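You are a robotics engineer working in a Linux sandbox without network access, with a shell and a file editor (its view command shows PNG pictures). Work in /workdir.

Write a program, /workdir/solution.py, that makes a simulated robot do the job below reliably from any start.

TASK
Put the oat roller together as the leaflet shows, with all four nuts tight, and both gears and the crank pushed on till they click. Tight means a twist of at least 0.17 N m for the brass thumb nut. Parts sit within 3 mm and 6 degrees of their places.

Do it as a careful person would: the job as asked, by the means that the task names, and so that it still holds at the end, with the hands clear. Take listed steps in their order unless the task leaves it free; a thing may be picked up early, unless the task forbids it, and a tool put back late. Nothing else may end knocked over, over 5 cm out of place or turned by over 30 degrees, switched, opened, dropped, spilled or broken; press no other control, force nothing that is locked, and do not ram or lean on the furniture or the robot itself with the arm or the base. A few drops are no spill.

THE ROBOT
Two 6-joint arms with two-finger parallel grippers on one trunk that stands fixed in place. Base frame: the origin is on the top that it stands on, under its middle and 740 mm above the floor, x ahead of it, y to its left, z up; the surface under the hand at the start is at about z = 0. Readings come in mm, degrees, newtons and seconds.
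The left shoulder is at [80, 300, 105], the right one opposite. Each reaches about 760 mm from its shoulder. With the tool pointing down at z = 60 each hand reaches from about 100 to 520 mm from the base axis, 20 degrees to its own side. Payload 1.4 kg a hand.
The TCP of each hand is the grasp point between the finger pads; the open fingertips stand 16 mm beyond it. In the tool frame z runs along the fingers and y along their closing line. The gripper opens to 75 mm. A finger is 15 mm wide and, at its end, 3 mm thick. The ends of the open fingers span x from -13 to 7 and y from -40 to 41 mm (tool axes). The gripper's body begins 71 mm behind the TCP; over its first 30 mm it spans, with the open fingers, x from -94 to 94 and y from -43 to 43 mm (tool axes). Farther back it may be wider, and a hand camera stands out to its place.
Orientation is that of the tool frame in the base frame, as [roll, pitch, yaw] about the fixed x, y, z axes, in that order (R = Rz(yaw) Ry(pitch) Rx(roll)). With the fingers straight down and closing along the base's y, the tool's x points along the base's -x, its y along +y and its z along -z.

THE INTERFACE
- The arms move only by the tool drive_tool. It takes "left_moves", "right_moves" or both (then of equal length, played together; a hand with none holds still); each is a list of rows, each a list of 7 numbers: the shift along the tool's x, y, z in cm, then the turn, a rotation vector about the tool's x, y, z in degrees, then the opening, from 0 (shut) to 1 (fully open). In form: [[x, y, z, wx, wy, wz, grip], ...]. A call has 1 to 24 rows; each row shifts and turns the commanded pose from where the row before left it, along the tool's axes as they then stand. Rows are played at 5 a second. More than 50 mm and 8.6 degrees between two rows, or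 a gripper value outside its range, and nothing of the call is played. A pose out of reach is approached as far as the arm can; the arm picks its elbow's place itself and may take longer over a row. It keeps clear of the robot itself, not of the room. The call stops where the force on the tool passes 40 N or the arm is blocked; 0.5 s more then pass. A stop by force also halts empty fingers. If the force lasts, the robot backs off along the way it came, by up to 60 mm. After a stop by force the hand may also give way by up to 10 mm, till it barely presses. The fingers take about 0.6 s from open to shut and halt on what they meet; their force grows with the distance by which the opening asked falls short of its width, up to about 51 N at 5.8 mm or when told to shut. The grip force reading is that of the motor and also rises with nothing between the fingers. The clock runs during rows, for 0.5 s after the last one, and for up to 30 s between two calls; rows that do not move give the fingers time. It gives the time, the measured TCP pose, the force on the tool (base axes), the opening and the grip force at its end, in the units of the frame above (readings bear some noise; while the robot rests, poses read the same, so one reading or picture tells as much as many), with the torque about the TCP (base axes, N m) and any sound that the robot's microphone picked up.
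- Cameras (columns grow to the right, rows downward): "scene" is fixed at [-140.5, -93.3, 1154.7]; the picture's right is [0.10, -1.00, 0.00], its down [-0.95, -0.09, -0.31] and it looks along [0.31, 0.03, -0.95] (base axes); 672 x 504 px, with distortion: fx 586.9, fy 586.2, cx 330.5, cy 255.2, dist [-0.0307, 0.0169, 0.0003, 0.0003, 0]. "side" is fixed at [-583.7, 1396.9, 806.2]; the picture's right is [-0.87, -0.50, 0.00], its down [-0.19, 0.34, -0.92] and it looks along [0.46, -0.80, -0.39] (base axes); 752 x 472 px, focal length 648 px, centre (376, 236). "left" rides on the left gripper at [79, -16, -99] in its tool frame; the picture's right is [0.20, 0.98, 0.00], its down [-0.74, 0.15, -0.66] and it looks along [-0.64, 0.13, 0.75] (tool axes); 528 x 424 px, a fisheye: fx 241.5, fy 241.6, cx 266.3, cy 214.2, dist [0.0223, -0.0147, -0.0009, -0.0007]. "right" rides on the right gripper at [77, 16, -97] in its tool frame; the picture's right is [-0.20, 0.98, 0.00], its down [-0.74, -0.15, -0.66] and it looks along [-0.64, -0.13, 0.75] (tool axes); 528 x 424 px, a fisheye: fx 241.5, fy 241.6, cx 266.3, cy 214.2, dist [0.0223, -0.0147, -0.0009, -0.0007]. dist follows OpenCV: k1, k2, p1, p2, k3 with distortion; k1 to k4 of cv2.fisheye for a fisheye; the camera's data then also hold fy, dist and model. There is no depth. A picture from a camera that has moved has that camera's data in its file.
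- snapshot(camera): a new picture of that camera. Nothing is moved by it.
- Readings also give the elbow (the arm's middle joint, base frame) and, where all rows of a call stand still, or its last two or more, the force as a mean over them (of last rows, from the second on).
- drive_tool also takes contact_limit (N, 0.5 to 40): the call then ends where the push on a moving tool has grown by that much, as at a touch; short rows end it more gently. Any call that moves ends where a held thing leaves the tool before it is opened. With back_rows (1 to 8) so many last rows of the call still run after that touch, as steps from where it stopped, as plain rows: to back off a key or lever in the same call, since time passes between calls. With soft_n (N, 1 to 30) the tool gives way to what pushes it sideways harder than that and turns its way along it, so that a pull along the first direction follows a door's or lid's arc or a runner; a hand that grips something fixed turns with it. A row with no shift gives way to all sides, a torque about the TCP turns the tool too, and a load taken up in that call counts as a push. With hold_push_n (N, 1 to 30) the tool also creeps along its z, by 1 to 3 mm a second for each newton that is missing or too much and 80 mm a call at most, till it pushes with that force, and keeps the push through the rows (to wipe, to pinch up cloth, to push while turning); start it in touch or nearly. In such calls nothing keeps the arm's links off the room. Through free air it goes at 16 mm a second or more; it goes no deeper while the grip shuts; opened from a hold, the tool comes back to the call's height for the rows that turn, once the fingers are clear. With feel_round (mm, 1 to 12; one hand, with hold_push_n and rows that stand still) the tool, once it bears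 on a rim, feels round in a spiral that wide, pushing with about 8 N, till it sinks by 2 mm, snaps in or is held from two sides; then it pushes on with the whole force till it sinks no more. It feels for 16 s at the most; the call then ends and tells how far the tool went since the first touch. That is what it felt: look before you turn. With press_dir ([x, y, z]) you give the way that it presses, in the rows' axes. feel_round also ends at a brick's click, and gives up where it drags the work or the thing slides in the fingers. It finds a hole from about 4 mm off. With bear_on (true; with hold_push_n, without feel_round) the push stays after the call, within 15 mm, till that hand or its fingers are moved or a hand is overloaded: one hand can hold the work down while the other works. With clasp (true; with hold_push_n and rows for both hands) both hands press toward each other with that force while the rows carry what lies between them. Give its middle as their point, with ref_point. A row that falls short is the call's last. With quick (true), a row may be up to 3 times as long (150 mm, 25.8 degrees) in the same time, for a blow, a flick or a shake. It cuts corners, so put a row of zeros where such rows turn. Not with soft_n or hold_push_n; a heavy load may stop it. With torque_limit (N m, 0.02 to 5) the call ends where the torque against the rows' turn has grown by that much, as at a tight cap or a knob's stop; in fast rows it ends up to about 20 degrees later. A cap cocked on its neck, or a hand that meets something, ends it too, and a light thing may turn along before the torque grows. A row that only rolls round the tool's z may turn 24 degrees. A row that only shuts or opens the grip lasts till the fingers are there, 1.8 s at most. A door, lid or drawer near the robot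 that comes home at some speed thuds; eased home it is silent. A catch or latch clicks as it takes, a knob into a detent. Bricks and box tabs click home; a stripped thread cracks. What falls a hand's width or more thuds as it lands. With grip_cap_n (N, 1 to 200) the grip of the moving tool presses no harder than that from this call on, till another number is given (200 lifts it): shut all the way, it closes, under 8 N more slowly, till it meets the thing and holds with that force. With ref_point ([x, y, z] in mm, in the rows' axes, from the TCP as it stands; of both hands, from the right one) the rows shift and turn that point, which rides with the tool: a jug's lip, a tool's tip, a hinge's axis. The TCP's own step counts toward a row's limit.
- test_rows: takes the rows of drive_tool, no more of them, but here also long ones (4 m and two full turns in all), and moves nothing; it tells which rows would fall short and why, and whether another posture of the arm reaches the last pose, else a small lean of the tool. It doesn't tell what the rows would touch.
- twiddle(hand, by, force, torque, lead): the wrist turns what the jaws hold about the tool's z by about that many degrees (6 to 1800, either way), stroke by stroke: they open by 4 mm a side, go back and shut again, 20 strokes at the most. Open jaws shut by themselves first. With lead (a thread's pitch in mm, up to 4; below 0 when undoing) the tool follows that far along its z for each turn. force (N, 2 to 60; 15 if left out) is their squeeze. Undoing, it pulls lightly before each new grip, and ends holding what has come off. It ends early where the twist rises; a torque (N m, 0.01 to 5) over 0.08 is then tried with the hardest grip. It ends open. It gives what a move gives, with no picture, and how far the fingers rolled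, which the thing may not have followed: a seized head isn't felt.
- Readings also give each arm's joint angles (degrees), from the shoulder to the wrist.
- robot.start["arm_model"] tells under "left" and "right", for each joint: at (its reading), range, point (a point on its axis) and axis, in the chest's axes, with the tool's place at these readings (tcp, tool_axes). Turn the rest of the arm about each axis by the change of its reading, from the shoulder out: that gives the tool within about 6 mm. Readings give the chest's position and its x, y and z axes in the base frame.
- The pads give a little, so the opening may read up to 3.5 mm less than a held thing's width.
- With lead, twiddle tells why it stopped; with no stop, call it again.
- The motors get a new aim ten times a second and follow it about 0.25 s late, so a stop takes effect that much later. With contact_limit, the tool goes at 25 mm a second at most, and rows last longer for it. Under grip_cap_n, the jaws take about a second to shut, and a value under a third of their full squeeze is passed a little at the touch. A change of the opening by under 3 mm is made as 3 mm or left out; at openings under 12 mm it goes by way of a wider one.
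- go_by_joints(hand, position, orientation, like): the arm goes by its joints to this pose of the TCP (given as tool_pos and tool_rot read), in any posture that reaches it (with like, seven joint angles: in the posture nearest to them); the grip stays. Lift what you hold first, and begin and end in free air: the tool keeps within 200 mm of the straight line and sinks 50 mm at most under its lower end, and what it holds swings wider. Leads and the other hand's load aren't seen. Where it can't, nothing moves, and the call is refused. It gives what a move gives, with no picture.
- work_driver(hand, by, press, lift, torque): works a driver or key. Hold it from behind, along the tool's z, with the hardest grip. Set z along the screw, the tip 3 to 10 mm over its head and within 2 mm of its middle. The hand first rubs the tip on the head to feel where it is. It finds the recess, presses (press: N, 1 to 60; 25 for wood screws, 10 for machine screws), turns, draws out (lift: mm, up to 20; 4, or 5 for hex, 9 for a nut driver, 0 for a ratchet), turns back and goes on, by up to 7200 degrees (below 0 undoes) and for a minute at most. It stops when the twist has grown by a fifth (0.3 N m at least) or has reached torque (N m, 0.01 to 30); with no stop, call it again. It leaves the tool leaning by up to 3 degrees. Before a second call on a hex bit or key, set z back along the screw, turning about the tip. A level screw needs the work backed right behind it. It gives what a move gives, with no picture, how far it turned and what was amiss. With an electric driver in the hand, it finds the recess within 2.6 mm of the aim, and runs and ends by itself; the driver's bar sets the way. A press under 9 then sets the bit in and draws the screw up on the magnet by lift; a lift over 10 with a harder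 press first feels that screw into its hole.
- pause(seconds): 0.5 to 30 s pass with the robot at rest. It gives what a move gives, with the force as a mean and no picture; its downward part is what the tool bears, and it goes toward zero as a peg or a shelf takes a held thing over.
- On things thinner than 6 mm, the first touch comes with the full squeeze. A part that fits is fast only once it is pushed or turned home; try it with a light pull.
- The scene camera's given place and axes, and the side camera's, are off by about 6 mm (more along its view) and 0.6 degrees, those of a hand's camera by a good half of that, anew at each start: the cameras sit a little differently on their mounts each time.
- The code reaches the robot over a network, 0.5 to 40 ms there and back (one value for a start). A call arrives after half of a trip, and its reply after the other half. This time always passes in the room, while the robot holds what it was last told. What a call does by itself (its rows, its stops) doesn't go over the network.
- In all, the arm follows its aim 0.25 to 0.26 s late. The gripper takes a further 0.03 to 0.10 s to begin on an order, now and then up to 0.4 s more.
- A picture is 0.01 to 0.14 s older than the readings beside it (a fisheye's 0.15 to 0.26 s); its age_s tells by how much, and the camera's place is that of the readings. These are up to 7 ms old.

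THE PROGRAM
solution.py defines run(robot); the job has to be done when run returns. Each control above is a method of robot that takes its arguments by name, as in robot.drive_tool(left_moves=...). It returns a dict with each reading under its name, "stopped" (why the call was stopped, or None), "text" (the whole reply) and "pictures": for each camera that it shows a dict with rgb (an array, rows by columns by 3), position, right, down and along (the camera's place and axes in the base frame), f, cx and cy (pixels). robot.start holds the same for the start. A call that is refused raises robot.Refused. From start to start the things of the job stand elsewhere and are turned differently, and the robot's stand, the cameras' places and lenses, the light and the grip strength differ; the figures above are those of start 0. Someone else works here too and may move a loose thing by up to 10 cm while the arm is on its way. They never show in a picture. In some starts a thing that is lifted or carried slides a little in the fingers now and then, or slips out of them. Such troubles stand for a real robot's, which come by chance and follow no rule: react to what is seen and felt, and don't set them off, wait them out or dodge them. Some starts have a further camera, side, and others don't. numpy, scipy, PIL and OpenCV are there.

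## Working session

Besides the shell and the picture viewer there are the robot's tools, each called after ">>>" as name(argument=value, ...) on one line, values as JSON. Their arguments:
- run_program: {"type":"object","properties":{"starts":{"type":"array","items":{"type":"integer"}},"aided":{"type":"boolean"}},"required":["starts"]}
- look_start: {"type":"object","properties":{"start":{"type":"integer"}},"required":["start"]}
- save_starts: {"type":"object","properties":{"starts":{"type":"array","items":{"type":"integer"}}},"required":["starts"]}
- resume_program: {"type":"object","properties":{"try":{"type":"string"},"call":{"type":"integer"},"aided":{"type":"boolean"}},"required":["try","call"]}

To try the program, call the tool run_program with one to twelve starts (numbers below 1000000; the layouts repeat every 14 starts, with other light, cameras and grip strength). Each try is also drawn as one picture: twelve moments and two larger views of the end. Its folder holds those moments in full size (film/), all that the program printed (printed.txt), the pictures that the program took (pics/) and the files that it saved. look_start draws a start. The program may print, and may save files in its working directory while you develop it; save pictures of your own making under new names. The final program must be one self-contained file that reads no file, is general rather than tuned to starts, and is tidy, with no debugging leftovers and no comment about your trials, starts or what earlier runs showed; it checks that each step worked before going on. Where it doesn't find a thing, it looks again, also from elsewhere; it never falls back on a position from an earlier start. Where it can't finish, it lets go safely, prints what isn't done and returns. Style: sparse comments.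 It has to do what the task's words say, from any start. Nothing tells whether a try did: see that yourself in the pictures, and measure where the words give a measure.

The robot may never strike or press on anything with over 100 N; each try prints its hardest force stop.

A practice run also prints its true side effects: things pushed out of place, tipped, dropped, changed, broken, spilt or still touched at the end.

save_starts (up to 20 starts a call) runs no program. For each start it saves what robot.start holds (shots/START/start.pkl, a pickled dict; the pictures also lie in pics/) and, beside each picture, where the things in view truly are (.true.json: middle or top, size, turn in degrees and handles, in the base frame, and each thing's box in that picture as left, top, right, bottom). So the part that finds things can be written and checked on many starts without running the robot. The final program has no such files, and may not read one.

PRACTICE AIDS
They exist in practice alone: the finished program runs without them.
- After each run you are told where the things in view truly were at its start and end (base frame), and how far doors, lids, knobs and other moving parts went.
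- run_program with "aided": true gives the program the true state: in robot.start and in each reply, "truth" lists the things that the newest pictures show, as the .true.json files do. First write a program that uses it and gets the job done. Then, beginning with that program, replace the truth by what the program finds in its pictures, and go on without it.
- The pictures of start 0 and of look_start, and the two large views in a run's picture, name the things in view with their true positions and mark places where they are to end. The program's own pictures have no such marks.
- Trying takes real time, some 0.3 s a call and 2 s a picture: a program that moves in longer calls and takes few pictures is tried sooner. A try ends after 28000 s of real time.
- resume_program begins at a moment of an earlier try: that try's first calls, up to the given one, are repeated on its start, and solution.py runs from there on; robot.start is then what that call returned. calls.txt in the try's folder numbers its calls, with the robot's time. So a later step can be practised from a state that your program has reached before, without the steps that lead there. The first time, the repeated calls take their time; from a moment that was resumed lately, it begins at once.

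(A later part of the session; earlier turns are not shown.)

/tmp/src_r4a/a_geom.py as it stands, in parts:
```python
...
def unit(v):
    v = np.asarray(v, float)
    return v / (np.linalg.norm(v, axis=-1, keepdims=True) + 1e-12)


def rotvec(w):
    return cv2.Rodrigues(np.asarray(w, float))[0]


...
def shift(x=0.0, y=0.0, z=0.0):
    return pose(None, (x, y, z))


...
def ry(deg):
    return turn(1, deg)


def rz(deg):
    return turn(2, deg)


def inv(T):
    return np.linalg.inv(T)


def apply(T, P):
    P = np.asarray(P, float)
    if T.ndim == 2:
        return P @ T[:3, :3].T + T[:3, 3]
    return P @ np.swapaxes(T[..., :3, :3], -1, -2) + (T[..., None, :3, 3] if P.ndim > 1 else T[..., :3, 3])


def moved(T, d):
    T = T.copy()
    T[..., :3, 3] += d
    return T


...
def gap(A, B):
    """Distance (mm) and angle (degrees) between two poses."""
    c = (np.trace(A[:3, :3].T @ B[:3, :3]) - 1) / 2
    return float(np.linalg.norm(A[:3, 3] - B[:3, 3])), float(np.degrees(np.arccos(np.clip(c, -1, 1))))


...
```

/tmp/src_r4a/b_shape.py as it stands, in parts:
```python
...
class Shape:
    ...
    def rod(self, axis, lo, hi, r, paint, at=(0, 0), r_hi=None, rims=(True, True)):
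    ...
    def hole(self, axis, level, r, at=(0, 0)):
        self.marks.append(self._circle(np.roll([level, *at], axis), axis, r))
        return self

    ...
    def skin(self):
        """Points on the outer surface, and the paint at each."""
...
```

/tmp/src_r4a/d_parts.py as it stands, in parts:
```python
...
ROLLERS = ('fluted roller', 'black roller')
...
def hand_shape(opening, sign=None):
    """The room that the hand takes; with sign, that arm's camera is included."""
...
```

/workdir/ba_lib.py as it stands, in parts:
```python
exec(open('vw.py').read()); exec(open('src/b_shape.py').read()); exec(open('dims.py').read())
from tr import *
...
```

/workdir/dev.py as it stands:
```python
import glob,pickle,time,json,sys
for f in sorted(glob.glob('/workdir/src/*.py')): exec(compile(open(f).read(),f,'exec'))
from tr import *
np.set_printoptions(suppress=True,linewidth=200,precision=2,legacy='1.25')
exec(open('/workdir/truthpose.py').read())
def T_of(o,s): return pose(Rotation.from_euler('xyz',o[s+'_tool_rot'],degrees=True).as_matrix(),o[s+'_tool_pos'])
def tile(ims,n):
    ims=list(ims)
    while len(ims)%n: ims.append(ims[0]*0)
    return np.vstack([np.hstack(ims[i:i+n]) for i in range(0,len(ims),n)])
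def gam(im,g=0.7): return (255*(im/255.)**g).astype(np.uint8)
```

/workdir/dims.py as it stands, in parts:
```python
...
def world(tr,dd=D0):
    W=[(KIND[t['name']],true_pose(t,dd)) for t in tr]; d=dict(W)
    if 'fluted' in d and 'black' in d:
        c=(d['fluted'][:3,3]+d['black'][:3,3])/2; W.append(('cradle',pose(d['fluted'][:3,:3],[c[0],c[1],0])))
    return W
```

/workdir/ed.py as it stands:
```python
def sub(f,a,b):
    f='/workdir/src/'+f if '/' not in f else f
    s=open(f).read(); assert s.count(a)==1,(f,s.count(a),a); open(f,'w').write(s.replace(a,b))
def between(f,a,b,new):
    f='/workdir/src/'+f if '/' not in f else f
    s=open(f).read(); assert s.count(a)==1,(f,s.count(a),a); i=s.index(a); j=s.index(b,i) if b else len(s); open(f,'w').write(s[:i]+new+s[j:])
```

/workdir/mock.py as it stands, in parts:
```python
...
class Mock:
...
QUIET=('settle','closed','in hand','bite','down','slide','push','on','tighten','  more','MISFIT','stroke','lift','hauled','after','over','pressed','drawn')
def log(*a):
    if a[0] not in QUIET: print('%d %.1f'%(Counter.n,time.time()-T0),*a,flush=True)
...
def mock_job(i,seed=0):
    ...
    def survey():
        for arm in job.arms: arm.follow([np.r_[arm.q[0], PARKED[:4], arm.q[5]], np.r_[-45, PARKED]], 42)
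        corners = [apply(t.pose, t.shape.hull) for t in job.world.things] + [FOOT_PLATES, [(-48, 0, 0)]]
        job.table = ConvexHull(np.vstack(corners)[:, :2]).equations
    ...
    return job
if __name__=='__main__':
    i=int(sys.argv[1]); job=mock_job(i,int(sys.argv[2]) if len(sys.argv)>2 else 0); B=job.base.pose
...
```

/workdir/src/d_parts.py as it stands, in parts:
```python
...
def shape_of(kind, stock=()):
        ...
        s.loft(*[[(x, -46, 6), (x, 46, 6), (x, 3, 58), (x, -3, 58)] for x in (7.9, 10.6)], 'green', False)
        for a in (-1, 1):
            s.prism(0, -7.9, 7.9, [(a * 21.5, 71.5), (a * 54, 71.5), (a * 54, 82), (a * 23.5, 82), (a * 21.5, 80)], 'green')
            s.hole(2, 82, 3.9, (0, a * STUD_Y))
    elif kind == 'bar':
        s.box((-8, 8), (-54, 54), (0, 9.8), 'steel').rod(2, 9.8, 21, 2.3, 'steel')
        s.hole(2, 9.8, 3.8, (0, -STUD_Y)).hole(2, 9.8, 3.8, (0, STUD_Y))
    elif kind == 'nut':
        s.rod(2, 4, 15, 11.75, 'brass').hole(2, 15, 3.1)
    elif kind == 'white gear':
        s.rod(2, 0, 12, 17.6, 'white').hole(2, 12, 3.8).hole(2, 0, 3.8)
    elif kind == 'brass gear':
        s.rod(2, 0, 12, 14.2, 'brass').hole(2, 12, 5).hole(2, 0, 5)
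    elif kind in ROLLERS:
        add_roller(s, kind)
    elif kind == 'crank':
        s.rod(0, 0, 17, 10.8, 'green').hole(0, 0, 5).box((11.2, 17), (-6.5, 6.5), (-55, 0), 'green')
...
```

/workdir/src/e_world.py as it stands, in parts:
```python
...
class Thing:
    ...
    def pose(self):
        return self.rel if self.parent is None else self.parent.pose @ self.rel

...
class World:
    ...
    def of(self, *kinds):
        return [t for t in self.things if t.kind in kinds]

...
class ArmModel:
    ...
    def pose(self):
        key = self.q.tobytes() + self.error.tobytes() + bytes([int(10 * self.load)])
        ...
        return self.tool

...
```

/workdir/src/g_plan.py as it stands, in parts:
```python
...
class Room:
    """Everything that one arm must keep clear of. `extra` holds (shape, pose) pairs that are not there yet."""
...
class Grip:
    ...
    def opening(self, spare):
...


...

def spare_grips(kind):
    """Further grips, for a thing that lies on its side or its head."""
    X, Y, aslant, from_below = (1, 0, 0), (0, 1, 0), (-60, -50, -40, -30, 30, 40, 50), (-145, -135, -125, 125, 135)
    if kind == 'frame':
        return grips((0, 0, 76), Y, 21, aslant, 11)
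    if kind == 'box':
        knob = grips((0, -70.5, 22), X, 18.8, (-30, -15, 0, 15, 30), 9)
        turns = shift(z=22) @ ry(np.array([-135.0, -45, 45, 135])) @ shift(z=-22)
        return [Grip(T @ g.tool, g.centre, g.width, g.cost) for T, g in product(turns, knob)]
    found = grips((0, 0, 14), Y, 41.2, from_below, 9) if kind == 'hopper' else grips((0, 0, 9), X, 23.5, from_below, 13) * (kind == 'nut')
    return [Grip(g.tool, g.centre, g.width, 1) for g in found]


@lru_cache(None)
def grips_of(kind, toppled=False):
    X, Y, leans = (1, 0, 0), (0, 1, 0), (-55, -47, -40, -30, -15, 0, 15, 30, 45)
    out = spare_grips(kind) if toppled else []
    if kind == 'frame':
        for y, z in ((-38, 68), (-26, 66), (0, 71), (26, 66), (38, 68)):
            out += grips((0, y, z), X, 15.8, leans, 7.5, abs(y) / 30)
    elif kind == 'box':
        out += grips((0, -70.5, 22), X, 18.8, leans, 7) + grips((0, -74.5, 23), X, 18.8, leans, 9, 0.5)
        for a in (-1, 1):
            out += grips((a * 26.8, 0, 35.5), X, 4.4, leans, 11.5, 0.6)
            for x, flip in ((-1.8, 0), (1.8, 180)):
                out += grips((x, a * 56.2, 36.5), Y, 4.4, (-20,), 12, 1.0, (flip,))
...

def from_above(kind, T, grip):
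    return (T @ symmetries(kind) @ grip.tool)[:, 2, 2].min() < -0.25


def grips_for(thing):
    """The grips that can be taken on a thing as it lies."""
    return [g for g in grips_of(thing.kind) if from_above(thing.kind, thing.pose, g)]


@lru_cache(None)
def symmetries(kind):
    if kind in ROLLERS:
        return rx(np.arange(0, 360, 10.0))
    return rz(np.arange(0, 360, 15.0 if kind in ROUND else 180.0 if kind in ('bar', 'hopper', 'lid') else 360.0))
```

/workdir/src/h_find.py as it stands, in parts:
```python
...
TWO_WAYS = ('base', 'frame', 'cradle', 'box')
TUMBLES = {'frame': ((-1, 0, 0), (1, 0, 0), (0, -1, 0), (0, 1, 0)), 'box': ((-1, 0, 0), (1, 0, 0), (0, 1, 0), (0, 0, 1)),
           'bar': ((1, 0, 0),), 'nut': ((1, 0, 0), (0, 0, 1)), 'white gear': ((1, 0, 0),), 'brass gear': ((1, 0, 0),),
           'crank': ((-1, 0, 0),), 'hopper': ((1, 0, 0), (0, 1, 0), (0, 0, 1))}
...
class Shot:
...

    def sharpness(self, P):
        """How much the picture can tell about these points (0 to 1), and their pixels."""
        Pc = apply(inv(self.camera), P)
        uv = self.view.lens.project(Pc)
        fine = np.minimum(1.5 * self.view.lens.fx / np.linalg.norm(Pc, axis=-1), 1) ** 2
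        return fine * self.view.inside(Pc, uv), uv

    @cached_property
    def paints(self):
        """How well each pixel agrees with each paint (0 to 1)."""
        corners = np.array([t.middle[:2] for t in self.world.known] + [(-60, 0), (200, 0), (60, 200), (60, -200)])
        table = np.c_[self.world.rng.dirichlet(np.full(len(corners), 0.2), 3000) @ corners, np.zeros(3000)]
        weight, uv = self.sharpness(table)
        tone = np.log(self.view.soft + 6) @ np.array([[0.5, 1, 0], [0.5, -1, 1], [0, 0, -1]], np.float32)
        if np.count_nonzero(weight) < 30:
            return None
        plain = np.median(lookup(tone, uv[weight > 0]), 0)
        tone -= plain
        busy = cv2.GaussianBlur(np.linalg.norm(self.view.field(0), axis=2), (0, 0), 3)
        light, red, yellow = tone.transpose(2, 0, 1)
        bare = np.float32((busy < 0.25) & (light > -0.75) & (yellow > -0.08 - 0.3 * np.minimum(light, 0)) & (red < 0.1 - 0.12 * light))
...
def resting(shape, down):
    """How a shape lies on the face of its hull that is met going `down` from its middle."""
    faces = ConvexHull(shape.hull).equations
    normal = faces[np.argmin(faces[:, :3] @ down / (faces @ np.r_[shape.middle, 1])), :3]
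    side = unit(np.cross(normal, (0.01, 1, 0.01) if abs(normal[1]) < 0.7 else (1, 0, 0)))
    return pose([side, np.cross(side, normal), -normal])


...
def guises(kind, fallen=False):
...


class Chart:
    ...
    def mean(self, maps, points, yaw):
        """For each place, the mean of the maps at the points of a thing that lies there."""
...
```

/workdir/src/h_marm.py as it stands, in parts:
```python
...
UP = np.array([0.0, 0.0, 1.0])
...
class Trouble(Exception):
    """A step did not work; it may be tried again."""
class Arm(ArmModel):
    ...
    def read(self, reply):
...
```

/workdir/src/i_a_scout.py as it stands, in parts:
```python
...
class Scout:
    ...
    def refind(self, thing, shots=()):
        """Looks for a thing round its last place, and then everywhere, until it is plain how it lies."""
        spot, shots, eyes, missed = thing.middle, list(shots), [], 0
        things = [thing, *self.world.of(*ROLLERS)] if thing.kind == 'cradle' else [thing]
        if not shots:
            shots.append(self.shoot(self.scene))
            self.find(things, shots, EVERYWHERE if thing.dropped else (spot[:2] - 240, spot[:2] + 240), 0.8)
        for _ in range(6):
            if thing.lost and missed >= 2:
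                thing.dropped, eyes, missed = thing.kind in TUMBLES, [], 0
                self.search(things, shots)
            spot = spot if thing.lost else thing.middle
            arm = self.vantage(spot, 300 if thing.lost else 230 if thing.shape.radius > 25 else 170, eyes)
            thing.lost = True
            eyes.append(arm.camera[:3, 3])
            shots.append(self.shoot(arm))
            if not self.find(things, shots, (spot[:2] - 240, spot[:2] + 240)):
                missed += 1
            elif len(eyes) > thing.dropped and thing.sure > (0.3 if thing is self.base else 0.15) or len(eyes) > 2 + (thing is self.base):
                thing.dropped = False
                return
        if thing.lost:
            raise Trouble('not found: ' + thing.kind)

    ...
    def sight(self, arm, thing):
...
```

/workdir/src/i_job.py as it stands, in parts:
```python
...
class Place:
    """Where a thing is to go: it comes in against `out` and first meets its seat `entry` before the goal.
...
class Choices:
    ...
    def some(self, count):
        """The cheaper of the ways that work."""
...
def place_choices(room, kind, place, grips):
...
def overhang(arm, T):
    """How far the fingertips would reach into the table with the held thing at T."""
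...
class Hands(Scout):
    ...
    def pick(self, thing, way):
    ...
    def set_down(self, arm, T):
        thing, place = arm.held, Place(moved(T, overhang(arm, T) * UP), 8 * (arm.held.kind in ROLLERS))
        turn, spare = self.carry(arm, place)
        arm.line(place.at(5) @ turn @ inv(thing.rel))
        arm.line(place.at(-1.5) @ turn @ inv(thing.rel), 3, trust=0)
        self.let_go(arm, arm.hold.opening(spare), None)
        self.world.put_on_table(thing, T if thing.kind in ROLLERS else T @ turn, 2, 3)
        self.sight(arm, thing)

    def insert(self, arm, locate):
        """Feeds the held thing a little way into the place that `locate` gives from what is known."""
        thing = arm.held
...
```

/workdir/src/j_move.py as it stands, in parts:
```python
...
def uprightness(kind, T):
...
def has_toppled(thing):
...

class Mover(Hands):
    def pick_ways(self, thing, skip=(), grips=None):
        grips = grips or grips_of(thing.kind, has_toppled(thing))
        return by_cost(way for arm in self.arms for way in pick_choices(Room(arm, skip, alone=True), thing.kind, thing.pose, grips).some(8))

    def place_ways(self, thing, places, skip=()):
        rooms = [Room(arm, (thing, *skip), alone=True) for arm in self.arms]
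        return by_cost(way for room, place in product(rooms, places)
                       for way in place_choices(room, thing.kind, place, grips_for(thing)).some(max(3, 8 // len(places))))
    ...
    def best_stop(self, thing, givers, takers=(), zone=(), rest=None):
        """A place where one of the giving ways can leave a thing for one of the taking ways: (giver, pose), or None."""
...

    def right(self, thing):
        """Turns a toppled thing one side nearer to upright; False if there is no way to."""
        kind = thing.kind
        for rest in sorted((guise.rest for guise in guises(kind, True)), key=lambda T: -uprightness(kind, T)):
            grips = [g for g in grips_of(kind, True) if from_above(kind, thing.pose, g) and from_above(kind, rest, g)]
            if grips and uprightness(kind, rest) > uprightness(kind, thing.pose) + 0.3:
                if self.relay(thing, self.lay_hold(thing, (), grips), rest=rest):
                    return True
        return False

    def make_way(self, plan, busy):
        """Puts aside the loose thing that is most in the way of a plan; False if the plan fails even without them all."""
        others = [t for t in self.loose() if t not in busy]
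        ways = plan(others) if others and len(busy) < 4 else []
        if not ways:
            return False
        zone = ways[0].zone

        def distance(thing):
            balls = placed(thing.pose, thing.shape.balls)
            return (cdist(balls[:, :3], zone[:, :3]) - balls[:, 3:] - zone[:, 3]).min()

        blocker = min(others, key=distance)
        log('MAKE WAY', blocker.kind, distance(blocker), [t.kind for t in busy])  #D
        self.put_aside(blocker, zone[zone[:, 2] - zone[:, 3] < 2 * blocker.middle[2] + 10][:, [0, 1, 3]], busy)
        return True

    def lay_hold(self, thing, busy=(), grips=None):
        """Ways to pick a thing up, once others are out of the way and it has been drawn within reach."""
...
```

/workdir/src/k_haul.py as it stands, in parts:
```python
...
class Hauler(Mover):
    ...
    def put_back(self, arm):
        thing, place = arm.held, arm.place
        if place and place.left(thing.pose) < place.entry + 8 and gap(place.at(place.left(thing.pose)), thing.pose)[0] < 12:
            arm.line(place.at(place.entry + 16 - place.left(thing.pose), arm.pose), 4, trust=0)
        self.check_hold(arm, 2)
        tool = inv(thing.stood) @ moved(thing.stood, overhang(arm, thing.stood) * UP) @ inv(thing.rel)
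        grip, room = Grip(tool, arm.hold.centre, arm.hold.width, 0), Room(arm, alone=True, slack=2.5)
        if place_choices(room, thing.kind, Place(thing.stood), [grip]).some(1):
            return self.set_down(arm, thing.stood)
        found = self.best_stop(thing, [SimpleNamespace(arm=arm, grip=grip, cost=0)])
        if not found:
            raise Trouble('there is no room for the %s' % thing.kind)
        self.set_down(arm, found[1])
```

```bash
cd /workdir; export OMP_NUM_THREADS=1 OPENBLAS_NUM_THREADS=1; cat > mr.py <<'E'
src=open('mock.py').read().split("if __name__")[0]; exec(src)
QUIET+=('PICK','CARRY','MAKE WAY')
i=int(sys.argv[1]); rng=np.random.default_rng(i)
for kind in (sys.argv[2:] or TUMBLES):
    kind=kind.replace('_',' ')
    for g in guises(kind,True)[len(guises(kind)):]:
        job=mock_job(i,1); job.survey(); t=job.world.of(kind)[0]
        stops,cost=job.stops(t,(),g.rest)
        k=rng.choice(np.flatnonzero(cost<cost.min()+1.2)); t.rel=stops[k]; t0=time.time(); n=0
        try:
            while has_toppled(t) and job.right(t): n+=1
            r='OK' if not has_toppled(t) else 'STUCK'
        except Trouble as e: r='TROUBLE %s'%e
        print('==',kind,np.round(-g.rest[2,:3],2),np.round(stops[k][:2,3]),len(g.yaws),len(g.inner),len(g.edge),r,n,round(time.time()-t0),flush=True)
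E
(python3 mr.py 0 > /tmp/mr0.txt 2>&1 &) ; python3 mr.py 4 > /tmp/mr4.txt 2>&1; sleep 5; grep -vE "^[0-9]+ [0-9.]+ RELAY" /tmp/mr0.txt /tmp/mr4.txt | cut -c1-200
```

```text
/tmp/mr0.txt:== frame [-1. -0. -0.] [367. 349.] 46 60 70 STUCK 0 0
/tmp/mr0.txt:== frame [ 0.98 -0.    0.18] [299. 178.] 47 60 70 STUCK 0 0
/tmp/mr0.txt:== frame [-0. -1. -0.] [278. 177.] 30 60 70 OK 1 1
/tmp/mr0.txt:== frame [-0.  1. -0.] [210. 177.] 30 60 70 TROUBLE the frame cannot be reached 0 0
/tmp/mr0.txt:== box [-1. -0. -0.] [342. 358.] 49 59 70 TROUBLE the box cannot be reached 0 0
/tmp/mr0.txt:== box [ 1. -0. -0.] [106. 107.] 49 59 70 TROUBLE the box cannot be reached 0 0
/tmp/mr0.txt:== box [-0.  1. -0.] [129.  89.] 24 59 23 OK 1 1
/tmp/mr0.txt:== box [-0. -0.  1.] [109. 122.] 51 59 70 TROUBLE the box cannot be reached 0 0
/tmp/mr0.txt:== bar [ 0.89 -0.    0.46] [163. 264.] 38 60 70 TROUBLE the bar cannot be reached 0 0
/tmp/mr0.txt:== nut [ 1. -0. -0.] [451. 291.] 24 60 20 TROUBLE the nut cannot be reached 0 0
/tmp/mr0.txt:== nut [-0. -0.  1.] [ 412. -312.] 1 60 70 TROUBLE the nut cannot be reached 0 0
/tmp/mr0.txt:== white gear [ 1. -0. -0.] [ 535. -245.] 24 60 28 STUCK 0 6
/tmp/mr0.txt:== brass gear [ 1. -0. -0.] [359. 380.] 24 60 22 TROUBLE the brass gear cannot be reached 0 0
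/tmp/mr0.txt:== crank [-0.98 -0.   -0.22] [ 395. -413.] 30 59 12 TROUBLE the crank cannot be reached 0 0
/tmp/mr0.txt:== hopper [ 0.99 -0.   -0.11] [ 527. -193.] 43 60 70 TROUBLE the hopper cannot be reached 0 0
/tmp/mr0.txt:== hopper [-0.    0.93 -0.36] [ 511. -121.] 51 60 70 OK 1 1
/tmp/mr0.txt:== hopper [-0. -0.  1.] [460. 360.] 24 60 70 TROUBLE the hopper cannot be reached 1 1
/tmp/mr4.txt:== frame [-1. -0. -0.] [433. 155.] 46 60 70 STUCK 0 0
/tmp/mr4.txt:== frame [ 0.98 -0.    0.18] [447. 109.] 47 60 70 STUCK 0 0
/tmp/mr4.txt:== frame [-0. -1. -0.] [496. 141.] 30 60 70 OK 1 1
/tmp/mr4.txt:== frame [-0.  1. -0.] [ 367. -472.] 30 60 70 OK 1 1
/tmp/mr4.txt:== box [-1. -0. -0.] [502. -75.] 49 59 70 TROUBLE the box cannot be reached 0 0
/tmp/mr4.txt:== box [ 1. -0. -0.] [502. 123.] 49 59 70 TROUBLE the box cannot be reached 0 0
/tmp/mr4.txt:== box [-0.  1. -0.] [517. 133.] 24 59 23 OK 1 1
/tmp/mr4.txt:== box [-0. -0.  1.] [163.  98.] 51 59 70 TROUBLE the box cannot be reached 0 0
/tmp/mr4.txt:== bar [ 0.89 -0.    0.46] [ 307. -525.] 38 60 70 TROUBLE the bar cannot be reached 0 0
/tmp/mr4.txt:== nut [ 1. -0. -0.] [ 383. -512.] 24 60 20 STUCK 0 0
/tmp/mr4.txt:== nut [-0. -0.  1.] [244.  48.] 1 60 70 TROUBLE the nut cannot be reached 0 0
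/tmp/mr4.txt:== white gear [ 1. -0. -0.] [ 317. -558.] 24 60 28 TROUBLE the white gear cannot be reached 0 0
/tmp/mr4.txt:== brass gear [ 1. -0. -0.] [ 382. -386.] 24 60 22 TROUBLE the brass gear cannot be reached 0 0
/tmp/mr4.txt:== crank [-0.98 -0.   -0.22] [ 453. -283.] 30 59 12 TROUBLE the crank cannot be reached 0 0
/tmp/mr4.txt:== hopper [ 0.99 -0.   -0.11] [479.  39.] 43 60 70 TROUBLE the hopper cannot be reached 0 0
/tmp/mr4.txt:== hopper [-0.    0.93 -0.36] [ 289. -575.] 51 60 70 OK 1 1
/tmp/mr4.txt:== hopper [-0. -0.  1.] [508. 120.] 24 60 70 TROUBLE the hopper cannot be reached 1 2
```

```bash
cd /workdir; export OMP_NUM_THREADS=1 OPENBLAS_NUM_THREADS=1; cat > /tmp/p2.py <<'E'
import sys; sys.path.insert(0,'/workdir')
from ed import *
G='src/g_plan.py'
between(G,"def spare_grips(kind)","@lru_cache(None)\ndef grips_of",'''X, Y, Z = np.eye(3)
PINCHES = {'frame': [((0, 0, 76), Y, 21), ((15, 0, 3), Z, 6)], 'bar': [((0, 0, 17), Y, 4.8), ((0, -14, 4.9), Z, 9.8), ((0, 14, 4.9), Z, 9.8)],
           'nut': [((0, 0, 9.5), X, 23.5)], 'white gear': [((0, 0, 6), X, 35)], 'brass gear': [((0, 0, 6), X, 27.5)],
           'box': [((0, 0, 20), X, 58), ((0, 0, 20), Z, 40)] + [((0, -70.5, 22), ry(a)[:3, 0], 18.8) for a in range(0, 180, 30)],
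           'crank': [((42, 0, -55), Y, 22), ((42, 0, -55), Z, 22)],
           'hopper': [((0, 0, 14), Y, 41.2), ((52.5, 0, 71), X, 3), ((52.5, 30, 71), X, 3), ((0, 44.5, 71), Y, 3), ((36, 44.5, 71), Y, 3)]}


def all_round(centre, closing, width):
    """Grips from every side, for a thing that has toppled."""
    ahead = unit(np.cross(closing, (0.3, 0.5, 0.8)))
    anchor = pose(np.array([np.cross(closing, ahead), closing, ahead]).T, centre)
    return [Grip(anchor @ rz(flip) @ ry(lean) @ shift(z=-11.5), centre, width, 0.5) for flip in (0, 180) for lean in range(0, 360, 9)]


''')
sub(G,"""    X, Y, leans = (1, 0, 0), (0, 1, 0), (-55, -47, -40, -30, -15, 0, 15, 30, 45)
    out = spare_grips(kind) if toppled else []
""","""    leans = (-55, -47, -40, -30, -15, 0, 15, 30, 45)
    out = [grip for pinch in PINCHES[kind] for grip in all_round(*pinch)] if toppled else []
""")
between(G,"def from_above(","@lru_cache(None)\ndef symmetries",'''def grips_for(thing):
    """The grips that can be taken on a thing as it lies."""
    return [g for g in grips_of(thing.kind) if (thing.pose @ symmetries(thing.kind) @ g.tool)[:, 2, 2].min() < -0.25]


def over_table(kind, T, grip):
    """Whether a grip on a thing at T keeps the hand off the table."""
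    hand = hand_shape(round(grip.opening(3)), 1.0).hull
    return (apply(T @ symmetries(kind) @ grip.tool, hand)[..., 2] - 4 * (hand[:, 2] < -20)).min(1).max() > 1


''')
sub('src/b_shape.py',"""    @cached_property
    def balls(self):""","""    @cached_property
    def centre(self):
        return self.skin[0].mean(0)

    @cached_property
    def balls(self):""")
F='src/h_find.py'
sub(F,"faces @ np.r_[shape.middle, 1]","faces @ np.r_[shape.centre, 1]")
sub(F,"going `down` from its middle","going `down` from its centre")
sub('src/d_parts.py',"s.rod(2, 4, 15, 11.75, 'brass').hole(2, 15, 3.1)","s.rod(2, 4, 15, 11.75, 'brass').hole(2, 15, 3.1).rod(2, 0, 4, 7, 'brass').hole(2, 0, 3.1)")
V='src/j_move.py'
sub(V,"""class Mover(Hands):""","""def leanings(guise):
    \"\"\"A rest, and poses tipped from it by so little that a thing let go there falls into it.\"\"\"
    P, centre, found = apply(guise.rest, guise.shape.hull), apply(guise.rest, guise.shape.centre), [guise.rest]
    for share, side in product((0.3, 0.6), rz(np.arange(0, 90 if len(guise.yaws) == 1 else 360, 90.0))):
        limit = np.degrees(np.arctan2(((P[P[:, 2] < 0.5] - centre) @ side[:3, 0]).max(), centre[2]))
        T = side @ ry(share * limit) @ inv(side) @ guise.rest
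        T = moved(T, (2.5 - apply(T, guise.shape.hull)[:, 2].min()) * UP)
        found += [T] * int(limit > 15 and apply(T, guise.shape.centre)[2] < centre[2] + 18)
    return found


def held_way(arm, rel):
    return SimpleNamespace(arm=arm, grip=Grip(inv(rel), arm.hold.centre, arm.hold.width, 0), cost=0)


class Mover(Hands):""")
between(V,"    def right(self","    def make_way",'''    def right(self, thing):
        """Turns a toppled thing one side nearer to upright, or else lays it where that can be done; False if neither can."""
        kind, plan, wanted = thing.kind, None, []
        better = [guise for guise in guises(kind, True) if uprightness(kind, guise.rest) > uprightness(kind, thing.pose) + 0.3]
        rests = [T for guise in sorted(better, key=lambda g: -uprightness(kind, g.rest)) for T in leanings(guise)]
        at_hand = [g for g in grips_of(kind, True) if over_table(kind, thing.pose, g)]
        for rest in rests:
            grips = [g for g in at_hand if over_table(kind, rest, g)]
            givers, wanted = self.pick_ways(thing, (), grips) if grips else [], wanted + [g for g in grips if g not in wanted]
            plan = self.best_stop(thing, givers, rest=rest) if givers else None
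            if plan:
                break
        log('RIGHT', kind, np.round(thing.middle), np.round(-thing.pose[2, :3], 2), len(at_hand), len(wanted), plan and np.round(-plan[1][2, :3], 2))  #D
        takers = [SimpleNamespace(arm=arm, grip=grip, cost=k / 20) for arm in self.arms for k, grip in enumerate(wanted[:24])]
        plan = plan or self.best_stop(thing, self.lay_hold(thing), takers)
        if not plan:
            return False
        (way, stop), arm = plan, plan[0].arm
        self.pick(thing, way)
        if gap(inv(arm.hold.tool), thing.rel)[1] > 4:
            plans = (self.best_stop(thing, [held_way(arm, thing.rel)], rest=rest) for rest in rests)
            stop = next(filter(None, plans), plan)[1]
        thing.dropped = True
        self.set_down(arm, stop)
        return True

''')
J='src/i_job.py'
sub(J,"""T if thing.kind in ROLLERS else T @ turn, 2, 3)
        self.sight(arm, thing)""","""T if thing.kind in ROLLERS else T @ turn, 2, 3)
        if thing.dropped:
            self.refind(thing)
        else:
            self.sight(arm, thing)""")
K='src/k_haul.py'
between(K,"        tool = inv(thing.stood) @ moved",None,'''        way = held_way(arm, inv(moved(thing.stood, overhang(arm, thing.stood) * UP) @ inv(thing.rel)) @ thing.stood)
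        if place_choices(Room(arm, alone=True, slack=2.5), thing.kind, Place(thing.stood), [way.grip]).some(1):
            return self.set_down(arm, thing.stood)
        found = self.best_stop(thing, [way])
        if not found:
            raise Trouble('there is no room for the %s' % thing.kind)
        self.set_down(arm, found[1])
''')
sub('src/i_a_scout.py',"""EVERYWHERE if thing.dropped else (spot[:2] - 240, spot[:2] + 240), 0.8)""","""(spot[:2] - 330, spot[:2] + 330), 0.8)""")
E
python3 /tmp/p2.py
cat > mr.py <<'E'
src=open('mock.py').read().split("if __name__")[0]; exec(src)
QUIET+=('PICK','CARRY','MAKE WAY')
def refind(self,t,shots=()):
    g=max(guises(t.kind,True),key=lambda g:g.rest[2,:3]@t.pose[2,:3]); T=t.pose
    w=np.cross(T[:3,:3]@g.rest[2,:3],UP); R=pose(rotvec(unit(w)*np.arcsin(min(np.linalg.norm(w),1)))@T[:3,:3])
    R=moved(R,t.middle-apply(R,t.shape.middle)); t.rel=moved(R,-apply(R,t.shape.hull)[:,2].min()*UP); t.dropped=t.lost=False
Scout.refind=refind
i=int(sys.argv[1]); rng=np.random.default_rng(i)
for kind in (sys.argv[2:] or TUMBLES):
    kind=kind.replace('_',' ')
    for g in guises(kind,True)[len(guises(kind)):]:
        job=mock_job(i,1); job.survey(); t=job.world.of(kind)[0]
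        stops,cost=job.stops(t,(),g.rest)
        k=rng.choice(np.flatnonzero(cost<cost.min()+1.2)); t.rel=stops[k]; t0=time.time(); n=0
        try:
            while has_toppled(t) and n<6 and job.right(t): n+=1
            r='OK' if not has_toppled(t) else 'STUCK'
        except Trouble as e: r='TROUBLE %s'%e
        print('==',kind,np.round(-g.rest[2,:3],2),np.round(stops[k][:2,3]),len(g.yaws),len(g.inner),len(g.edge),r,n,round(time.time()-t0),flush=True)
E
(python3 mr.py 0 > /tmp/mr0.txt 2>&1 &) ; python3 mr.py 4 > /tmp/mr4.txt 2>&1; sleep 15; cat /tmp/mr0.txt | cut -c1-160; grep == /tmp/mr4.txt
```

```text
2 1.0 RIGHT frame [388. 384.  15.] [-1. -0. -0.] 0 0 None
== frame [-1. -0. -0.] [367. 349.] 46 60 70 TROUBLE the frame cannot be reached 0 0
4 1.1 RIGHT frame [292. 216.   8.] [ 0.98 -0.    0.18] 0 0 None
== frame [ 0.98 -0.    0.18] [299. 178.] 47 60 70 TROUBLE the frame cannot be reached 0 0
6 1.3 RIGHT frame [292. 216.  54.] [-0. -1. -0.] 25 25 [-0. -0. -1.]
== frame [-0. -1. -0.] [278. 177.] 30 60 70 OK 1 1
18 2.1 RIGHT frame [196. 216.  54.] [-0.  1. -0.] 25 25 None
== frame [-0.  1. -0.] [210. 177.] 30 60 70 TROUBLE the frame cannot be reached 0 0
20 3.5 RIGHT box [364. 360.  29.] [-1. -0. -0.] 72 31 [-0.32  0.   -0.95]
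== box [-1. -0. -0.] [342. 358.] 49 59 70 OK 1 2
32 4.5 RIGHT box [124. 120.  29.] [ 1. -0. -0.] 74 24 [-0. -0. -1.]
== box [ 1. -0. -0.] [106. 107.] 49 59 70 OK 1 2
45 6.7 RIGHT box [148.  96.  68.] [-0.  1. -0.] 265 53 [-0. -0. -1.]
== box [-0.  1. -0.] [129.  89.] 24 59 23 OK 1 1
58 7.7 RIGHT box [100. 120.  20.] [-0. -0.  1.] 45 6 [-1. -0. -0.]
70 10.2 RIGHT box [460.  24.  29.] [-1. -0. -0.] 72 51 [-0.6  0.  -0.8]
== box [-0. -0.  1.] [109. 122.] 51 59 70 OK 2 3
83 11.1 RIGHT bar [172. 264.   8.] [ 1. -0. -0.] 32 0 None
94 12.6 RIGHT bar [124. 120.   8.] [ 1. -0. -0.] 32 0 None
104 13.4 RIGHT bar [172. 144.   8.] [ 1. -0. -0.] 32 0 None
114 14.1 RIGHT bar [172. 144.   8.] [ 1. -0. -0.] 32 0 None
124 14.8 RIGHT bar [172. 144.   8.] [ 1. -0. -0.] 32 0 None
134 15.4 RIGHT bar [172. 144.   8.] [ 1. -0. -0.] 32 0 None
== bar [ 1. -0. -0.] [182. 261.] 38 60 70 STUCK 6 5
146 16.4 RIGHT nut [460. 312.  12.] [ 1. -0. -0.] 42 7 [ 0.21 -0.   -0.98]
== nut [ 1. -0. -0.] [461. 305.] 24 60 28 OK 1 1
159 16.9 RIGHT nut [ 412. -264.    8.] [-0. -0.  1.] 0 0 None
== nut [-0. -0.  1.] [ 412. -264.] 1 60 70 TROUBLE the nut cannot be reached 0 1
161 20.3 RIGHT white gear [ 532. -240.   17.] [ 1. -0. -0.] 43 23 [ 0.68 -0.   -0.73]
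== white gear [ 1. -0. -0.] [ 535. -245.] 24 60 28 OK 1 3
174 22.9 RIGHT brass gear [364. 384.  14.] [ 1. -0. -0.] 43 21 [ 0.65 -0.   -0.76]
== brass gear [ 1. -0. -0.] [359. 380.] 24 60 22 OK 1 2
186 24.3 RIGHT crank [ 412. -384.   26.] [-0.98 -0.   -0.22] 51 18 [-0.34 -0.94 -0.  ]
== crank [-0.98 -0.   -0.22] [ 395. -413.] 30 59 12 OK 1 2
199 26.5 RIGHT hopper [ 556. -168.   51.] [ 0.99 -0.   -0.11] 122 102 None
209 28.1 RIGHT hopper [ 388. -144.   51.] [ 0.99 -0.   -0.11] 122 101 [-0. -0. -1.]
== hopper [ 0.99 -0.   -0.11] [ 527. -193.] 43 60 70 OK 2 4
222 30.0 RIGHT hopper [ 484. -144.   33.] [-0.    0.93 -0.36] 113 112 [-0. -0. -1.]
== hopper [-0.    0.93 -0.36] [ 511. -121.] 51 60 70 OK 1 1
234 31.0 RIGHT hopper [460. 360.  38.] [-0. -0.  1.] 28 12 [ 0.99 -0.   -0.11]
== hopper [-0. -0.  1.] [460. 360.] 24 60 70 OK 1 1
== frame [-1. -0. -0.] [433. 155.] 46 60 70 TROUBLE the frame cannot be reached 0 0
== frame [ 0.98 -0.    0.18] [447. 109.] 47 60 70 TROUBLE the frame cannot be reached 0 0
== frame [-0. -1. -0.] [496. 141.] 30 60 70 OK 1 1
== frame [-0.  1. -0.] [ 367. -472.] 30 60 70 OK 1 1
== box [-1. -0. -0.] [502. -75.] 49 59 70 OK 1 3
== box [ 1. -0. -0.] [502. 123.] 49 59 70 OK 1 1
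== box [-0.  1. -0.] [517. 133.] 24 59 23 OK 1 1
== box [-0. -0.  1.] [163.  98.] 51 59 70 OK 2 3
== bar [ 1. -0. -0.] [ 314. -518.] 38 60 70 STUCK 6 5
== nut [ 1. -0. -0.] [ 392. -534.] 24 60 28 OK 1 1
== nut [-0. -0.  1.] [244.  72.] 1 60 70 TROUBLE the nut cannot be reached 0 1
== white gear [ 1. -0. -0.] [ 317. -558.] 24 60 28 OK 1 1
== brass gear [ 1. -0. -0.] [ 382. -386.] 24 60 22 OK 1 1
== crank [-0.98 -0.   -0.22] [ 453. -283.] 30 59 12 OK 1 1
== hopper [ 0.99 -0.   -0.11] [479.  39.] 43 60 70 OK 1 2
== hopper [-0.    0.93 -0.36] [ 289. -575.] 51 60 70 OK 1 1
== hopper [-0. -0.  1.] [508. 120.] 24 60 70 OK 1 1
```

```bash
cd /workdir; export OMP_NUM_THREADS=1 OPENBLAS_NUM_THREADS=1; cat > /tmp/p3.py <<'E'
import sys; sys.path.insert(0,'/workdir')
from ed import *
G='src/g_plan.py'
sub(G,"[((0, 0, 76), Y, 21), ((15, 0, 3), Z, 6)]","[((0, 0, 80), Y, 21), ((17, 0, 3), Z, 6)]")
sub(G,"'nut': [((0, 0, 9.5), X, 23.5)]","'nut': [((0, 0, 5.5), X, 23.5), ((0, 0, 9.5), X, 23.5)]")
sub(G,"((0, 0, 17), Y, 4.8)","((0, 0, 18.5), Y, 4.8)")
sub('src/h_find.py',"'frame': ((-1, 0, 0), (1, 0, 0), (0, -1, 0), (0, 1, 0))","'frame': ((-1, 0, 0), (1, 0, 0))")
V='src/j_move.py'
sub(V,"for share, side in product((0.3, 0.6), rz(","for (share, height), side in product(((0.3, 2.5), (0.55, 2.5), (0.55, 6)), rz(")
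sub(V,"(2.5 - apply(T","(height - apply(T")
sub(V,"< centre[2] + 18)","< centre[2] + 15 + height)")
E
python3 /tmp/p3.py
(python3 mr.py 0 frame bar nut > /tmp/mr0.txt 2>&1;python3 mr.py 7 frame bar nut >> /tmp/mr0.txt 2>&1 ) & python3 mr.py 4 frame bar nut > /tmp/mr4.txt 2>&1; python3 mr.py 9 frame bar nut >> /tmp/mr4.txt 2>&1; wait; cat /tmp/mr0.txt /tmp/mr4.txt | cut -c1-160
```

```text
2 1.9 RIGHT frame [388. 384.  15.] [-1. -0. -0.] 6 1 [-0.15  0.   -0.99]
== frame [-1. -0. -0.] [367. 349.] 46 60 70 OK 1 2
14 2.8 RIGHT frame [292. 216.   8.] [ 0.98 -0.    0.18] 1 1 [ 0.15 -0.   -0.99]
== frame [ 0.98 -0.    0.18] [299. 178.] 47 60 70 OK 1 1
27 4.0 RIGHT bar [388. 360.   8.] [ 1. -0. -0.] 37 2 [ 0.53 -0.   -0.85]
== bar [ 1. -0. -0.] [390. 370.] 38 60 70 OK 1 1
39 5.6 RIGHT nut [292.  48.  12.] [ 1. -0. -0.] 82 11 [ 0.21 -0.   -0.98]
== nut [ 1. -0. -0.] [299.  48.] 24 60 28 OK 1 2
52 7.8 RIGHT nut [ 316. -192.    8.] [-0. -0.  1.] 19 3 [ 0.99 -0.    0.16]
63 10.5 RIGHT nut [340.  72.   8.] [-0.  0.  1.] 19 3 [ 0.99 -0.    0.16]
73 13.1 RIGHT nut [340.  72.   8.] [-0. -0.  1.] 19 3 [ 0.99 -0.    0.16]
83 14.2 RIGHT nut [340.  72.  12.] [ 1. -0.  0.] 82 22 None
95 32.8 RIGHT nut [292.  48.  12.] [ 1. -0.  0.] 82 11 [ 0.21 -0.   -0.98]
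== nut [-0. -0.  1.] [ 316. -192.] 1 60 70 OK 5 27
2 1.4 RIGHT frame [ 460. -408.   15.] [-1. -0. -0.] 6 1 [ 0.    0.29 -0.96]
== frame [-1. -0. -0.] [ 439. -443.] 46 60 70 OK 1 2
15 2.9 RIGHT frame [ 292. -216.    8.] [ 0.98 -0.    0.18] 1 1 [ 0.15 -0.   -0.99]
== frame [ 0.98 -0.    0.18] [ 262. -191.] 47 60 70 OK 1 1
28 4.5 RIGHT bar [ 340. -456.    8.] [ 1. -0. -0.] 37 2 [ 0.53 -0.   -0.85]
== bar [ 1. -0. -0.] [ 338. -446.] 38 60 70 OK 1 1
41 5.7 RIGHT nut [ 508. -456.   12.] [ 1. -0. -0.] 82 21 [ 0.37 -0.   -0.93]
== nut [ 1. -0. -0.] [ 507. -463.] 24 60 28 OK 1 1
54 8.0 RIGHT nut [292. 408.   8.] [-0. -0.  1.] 19 3 [ 0.99 -0.    0.16]
64 10.6 RIGHT nut [244.  48.   8.] [-0. -0.  1.] 19 3 [ 0.99 -0.    0.16]
75 14.2 RIGHT nut [316.  48.   8.] [-0.  0.  1.] 19 3 [ 0.99 -0.    0.16]
85 17.6 RIGHT nut [316.  48.   8.] [-0. -0.  1.] 19 3 [ 0.99 -0.    0.16]
95 18.6 RIGHT nut [316.  48.  12.] [ 1. -0.  0.] 82 22 None
107 40.0 RIGHT nut [268.  72.  12.] [ 1. -0.  0.] 82 11 [ 0.21 -0.   -0.98]
== nut [-0. -0.  1.] [292. 408.] 1 60 70 OK 6 34
2 1.9 RIGHT frame [412. 120.  15.] [-1. -0. -0.] 6 1 [-0.15  0.   -0.99]
== frame [-1. -0. -0.] [433. 155.] 46 60 70 OK 1 2
15 3.0 RIGHT frame [484.  96.   8.] [ 0.98 -0.    0.18] 1 1 None
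== frame [ 0.98 -0.    0.18] [447. 109.] 47 60 70 TROUBLE the frame cannot be reached 0 0
17 4.1 RIGHT bar [460. 120.   8.] [ 1. -0. -0.] 37 27 [ 0.53 -0.   -0.85]
== bar [ 1. -0. -0.] [450. 116.] 38 60 70 OK 1 2
29 5.2 RIGHT nut [340. 336.  12.] [ 1. -0. -0.] 82 11 [ 0.21 -0.   -0.98]
== nut [ 1. -0. -0.] [347. 334.] 24 60 28 OK 1 1
42 7.2 RIGHT nut [ 556. -312.    8.] [-0. -0.  1.] 19 3 [ 0.99 -0.    0.16]
53 11.1 RIGHT nut [220.  72.   8.] [-0.  0.  1.] 19 3 [ 0.99 -0.    0.16]
63 14.8 RIGHT nut [172.  96.   8.] [-0. -0.  1.] 19 3 [ 0.99 -0.    0.16]
74 18.7 RIGHT nut [364.  96.   8.] [-0. -0.  1.] 19 3 [ 0.99 -0.    0.16]
84 19.4 RIGHT nut [196. 120.  12.] [1. 0. 0.] 82 11 [ 0.21 -0.   -0.98]
== nut [-0. -0.  1.] [ 556. -312.] 1 60 70 OK 5 14
2 1.8 RIGHT frame [220. 192.  15.] [-1. -0. -0.] 6 1 [-0.15  0.   -0.99]
== frame [-1. -0. -0.] [241. 227.] 46 60 70 OK 1 2
16 2.8 RIGHT frame [ 292. -384.    8.] [ 0.98 -0.    0.18] 1 1 None
== frame [ 0.98 -0.    0.18] [ 329. -397.] 47 60 70 TROUBLE the frame cannot be reached 0 0
18 4.2 RIGHT bar [436.  48.   8.] [ 1. -0. -0.] 37 27 [ 0.53 -0.   -0.85]
== bar [ 1. -0. -0.] [434.  58.] 38 60 70 OK 1 2
30 5.4 RIGHT nut [ 244. -384.   12.] [ 1. -0. -0.] 82 11 [ 0.21 -0.   -0.98]
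== nut [ 1. -0. -0.] [ 237. -384.] 24 60 28 OK 1 1
43 7.8 RIGHT nut [148. 216.   8.] [-0. -0.  1.] 19 3 [ 0.99 -0.    0.16]
55 8.5 RIGHT nut [268.  96.  12.] [1. 0. 0.] 82 11 [ 0.21 -0.   -0.98]
== nut [-0. -0.  1.] [148. 216.] 1 60 70 OK 2 3
```

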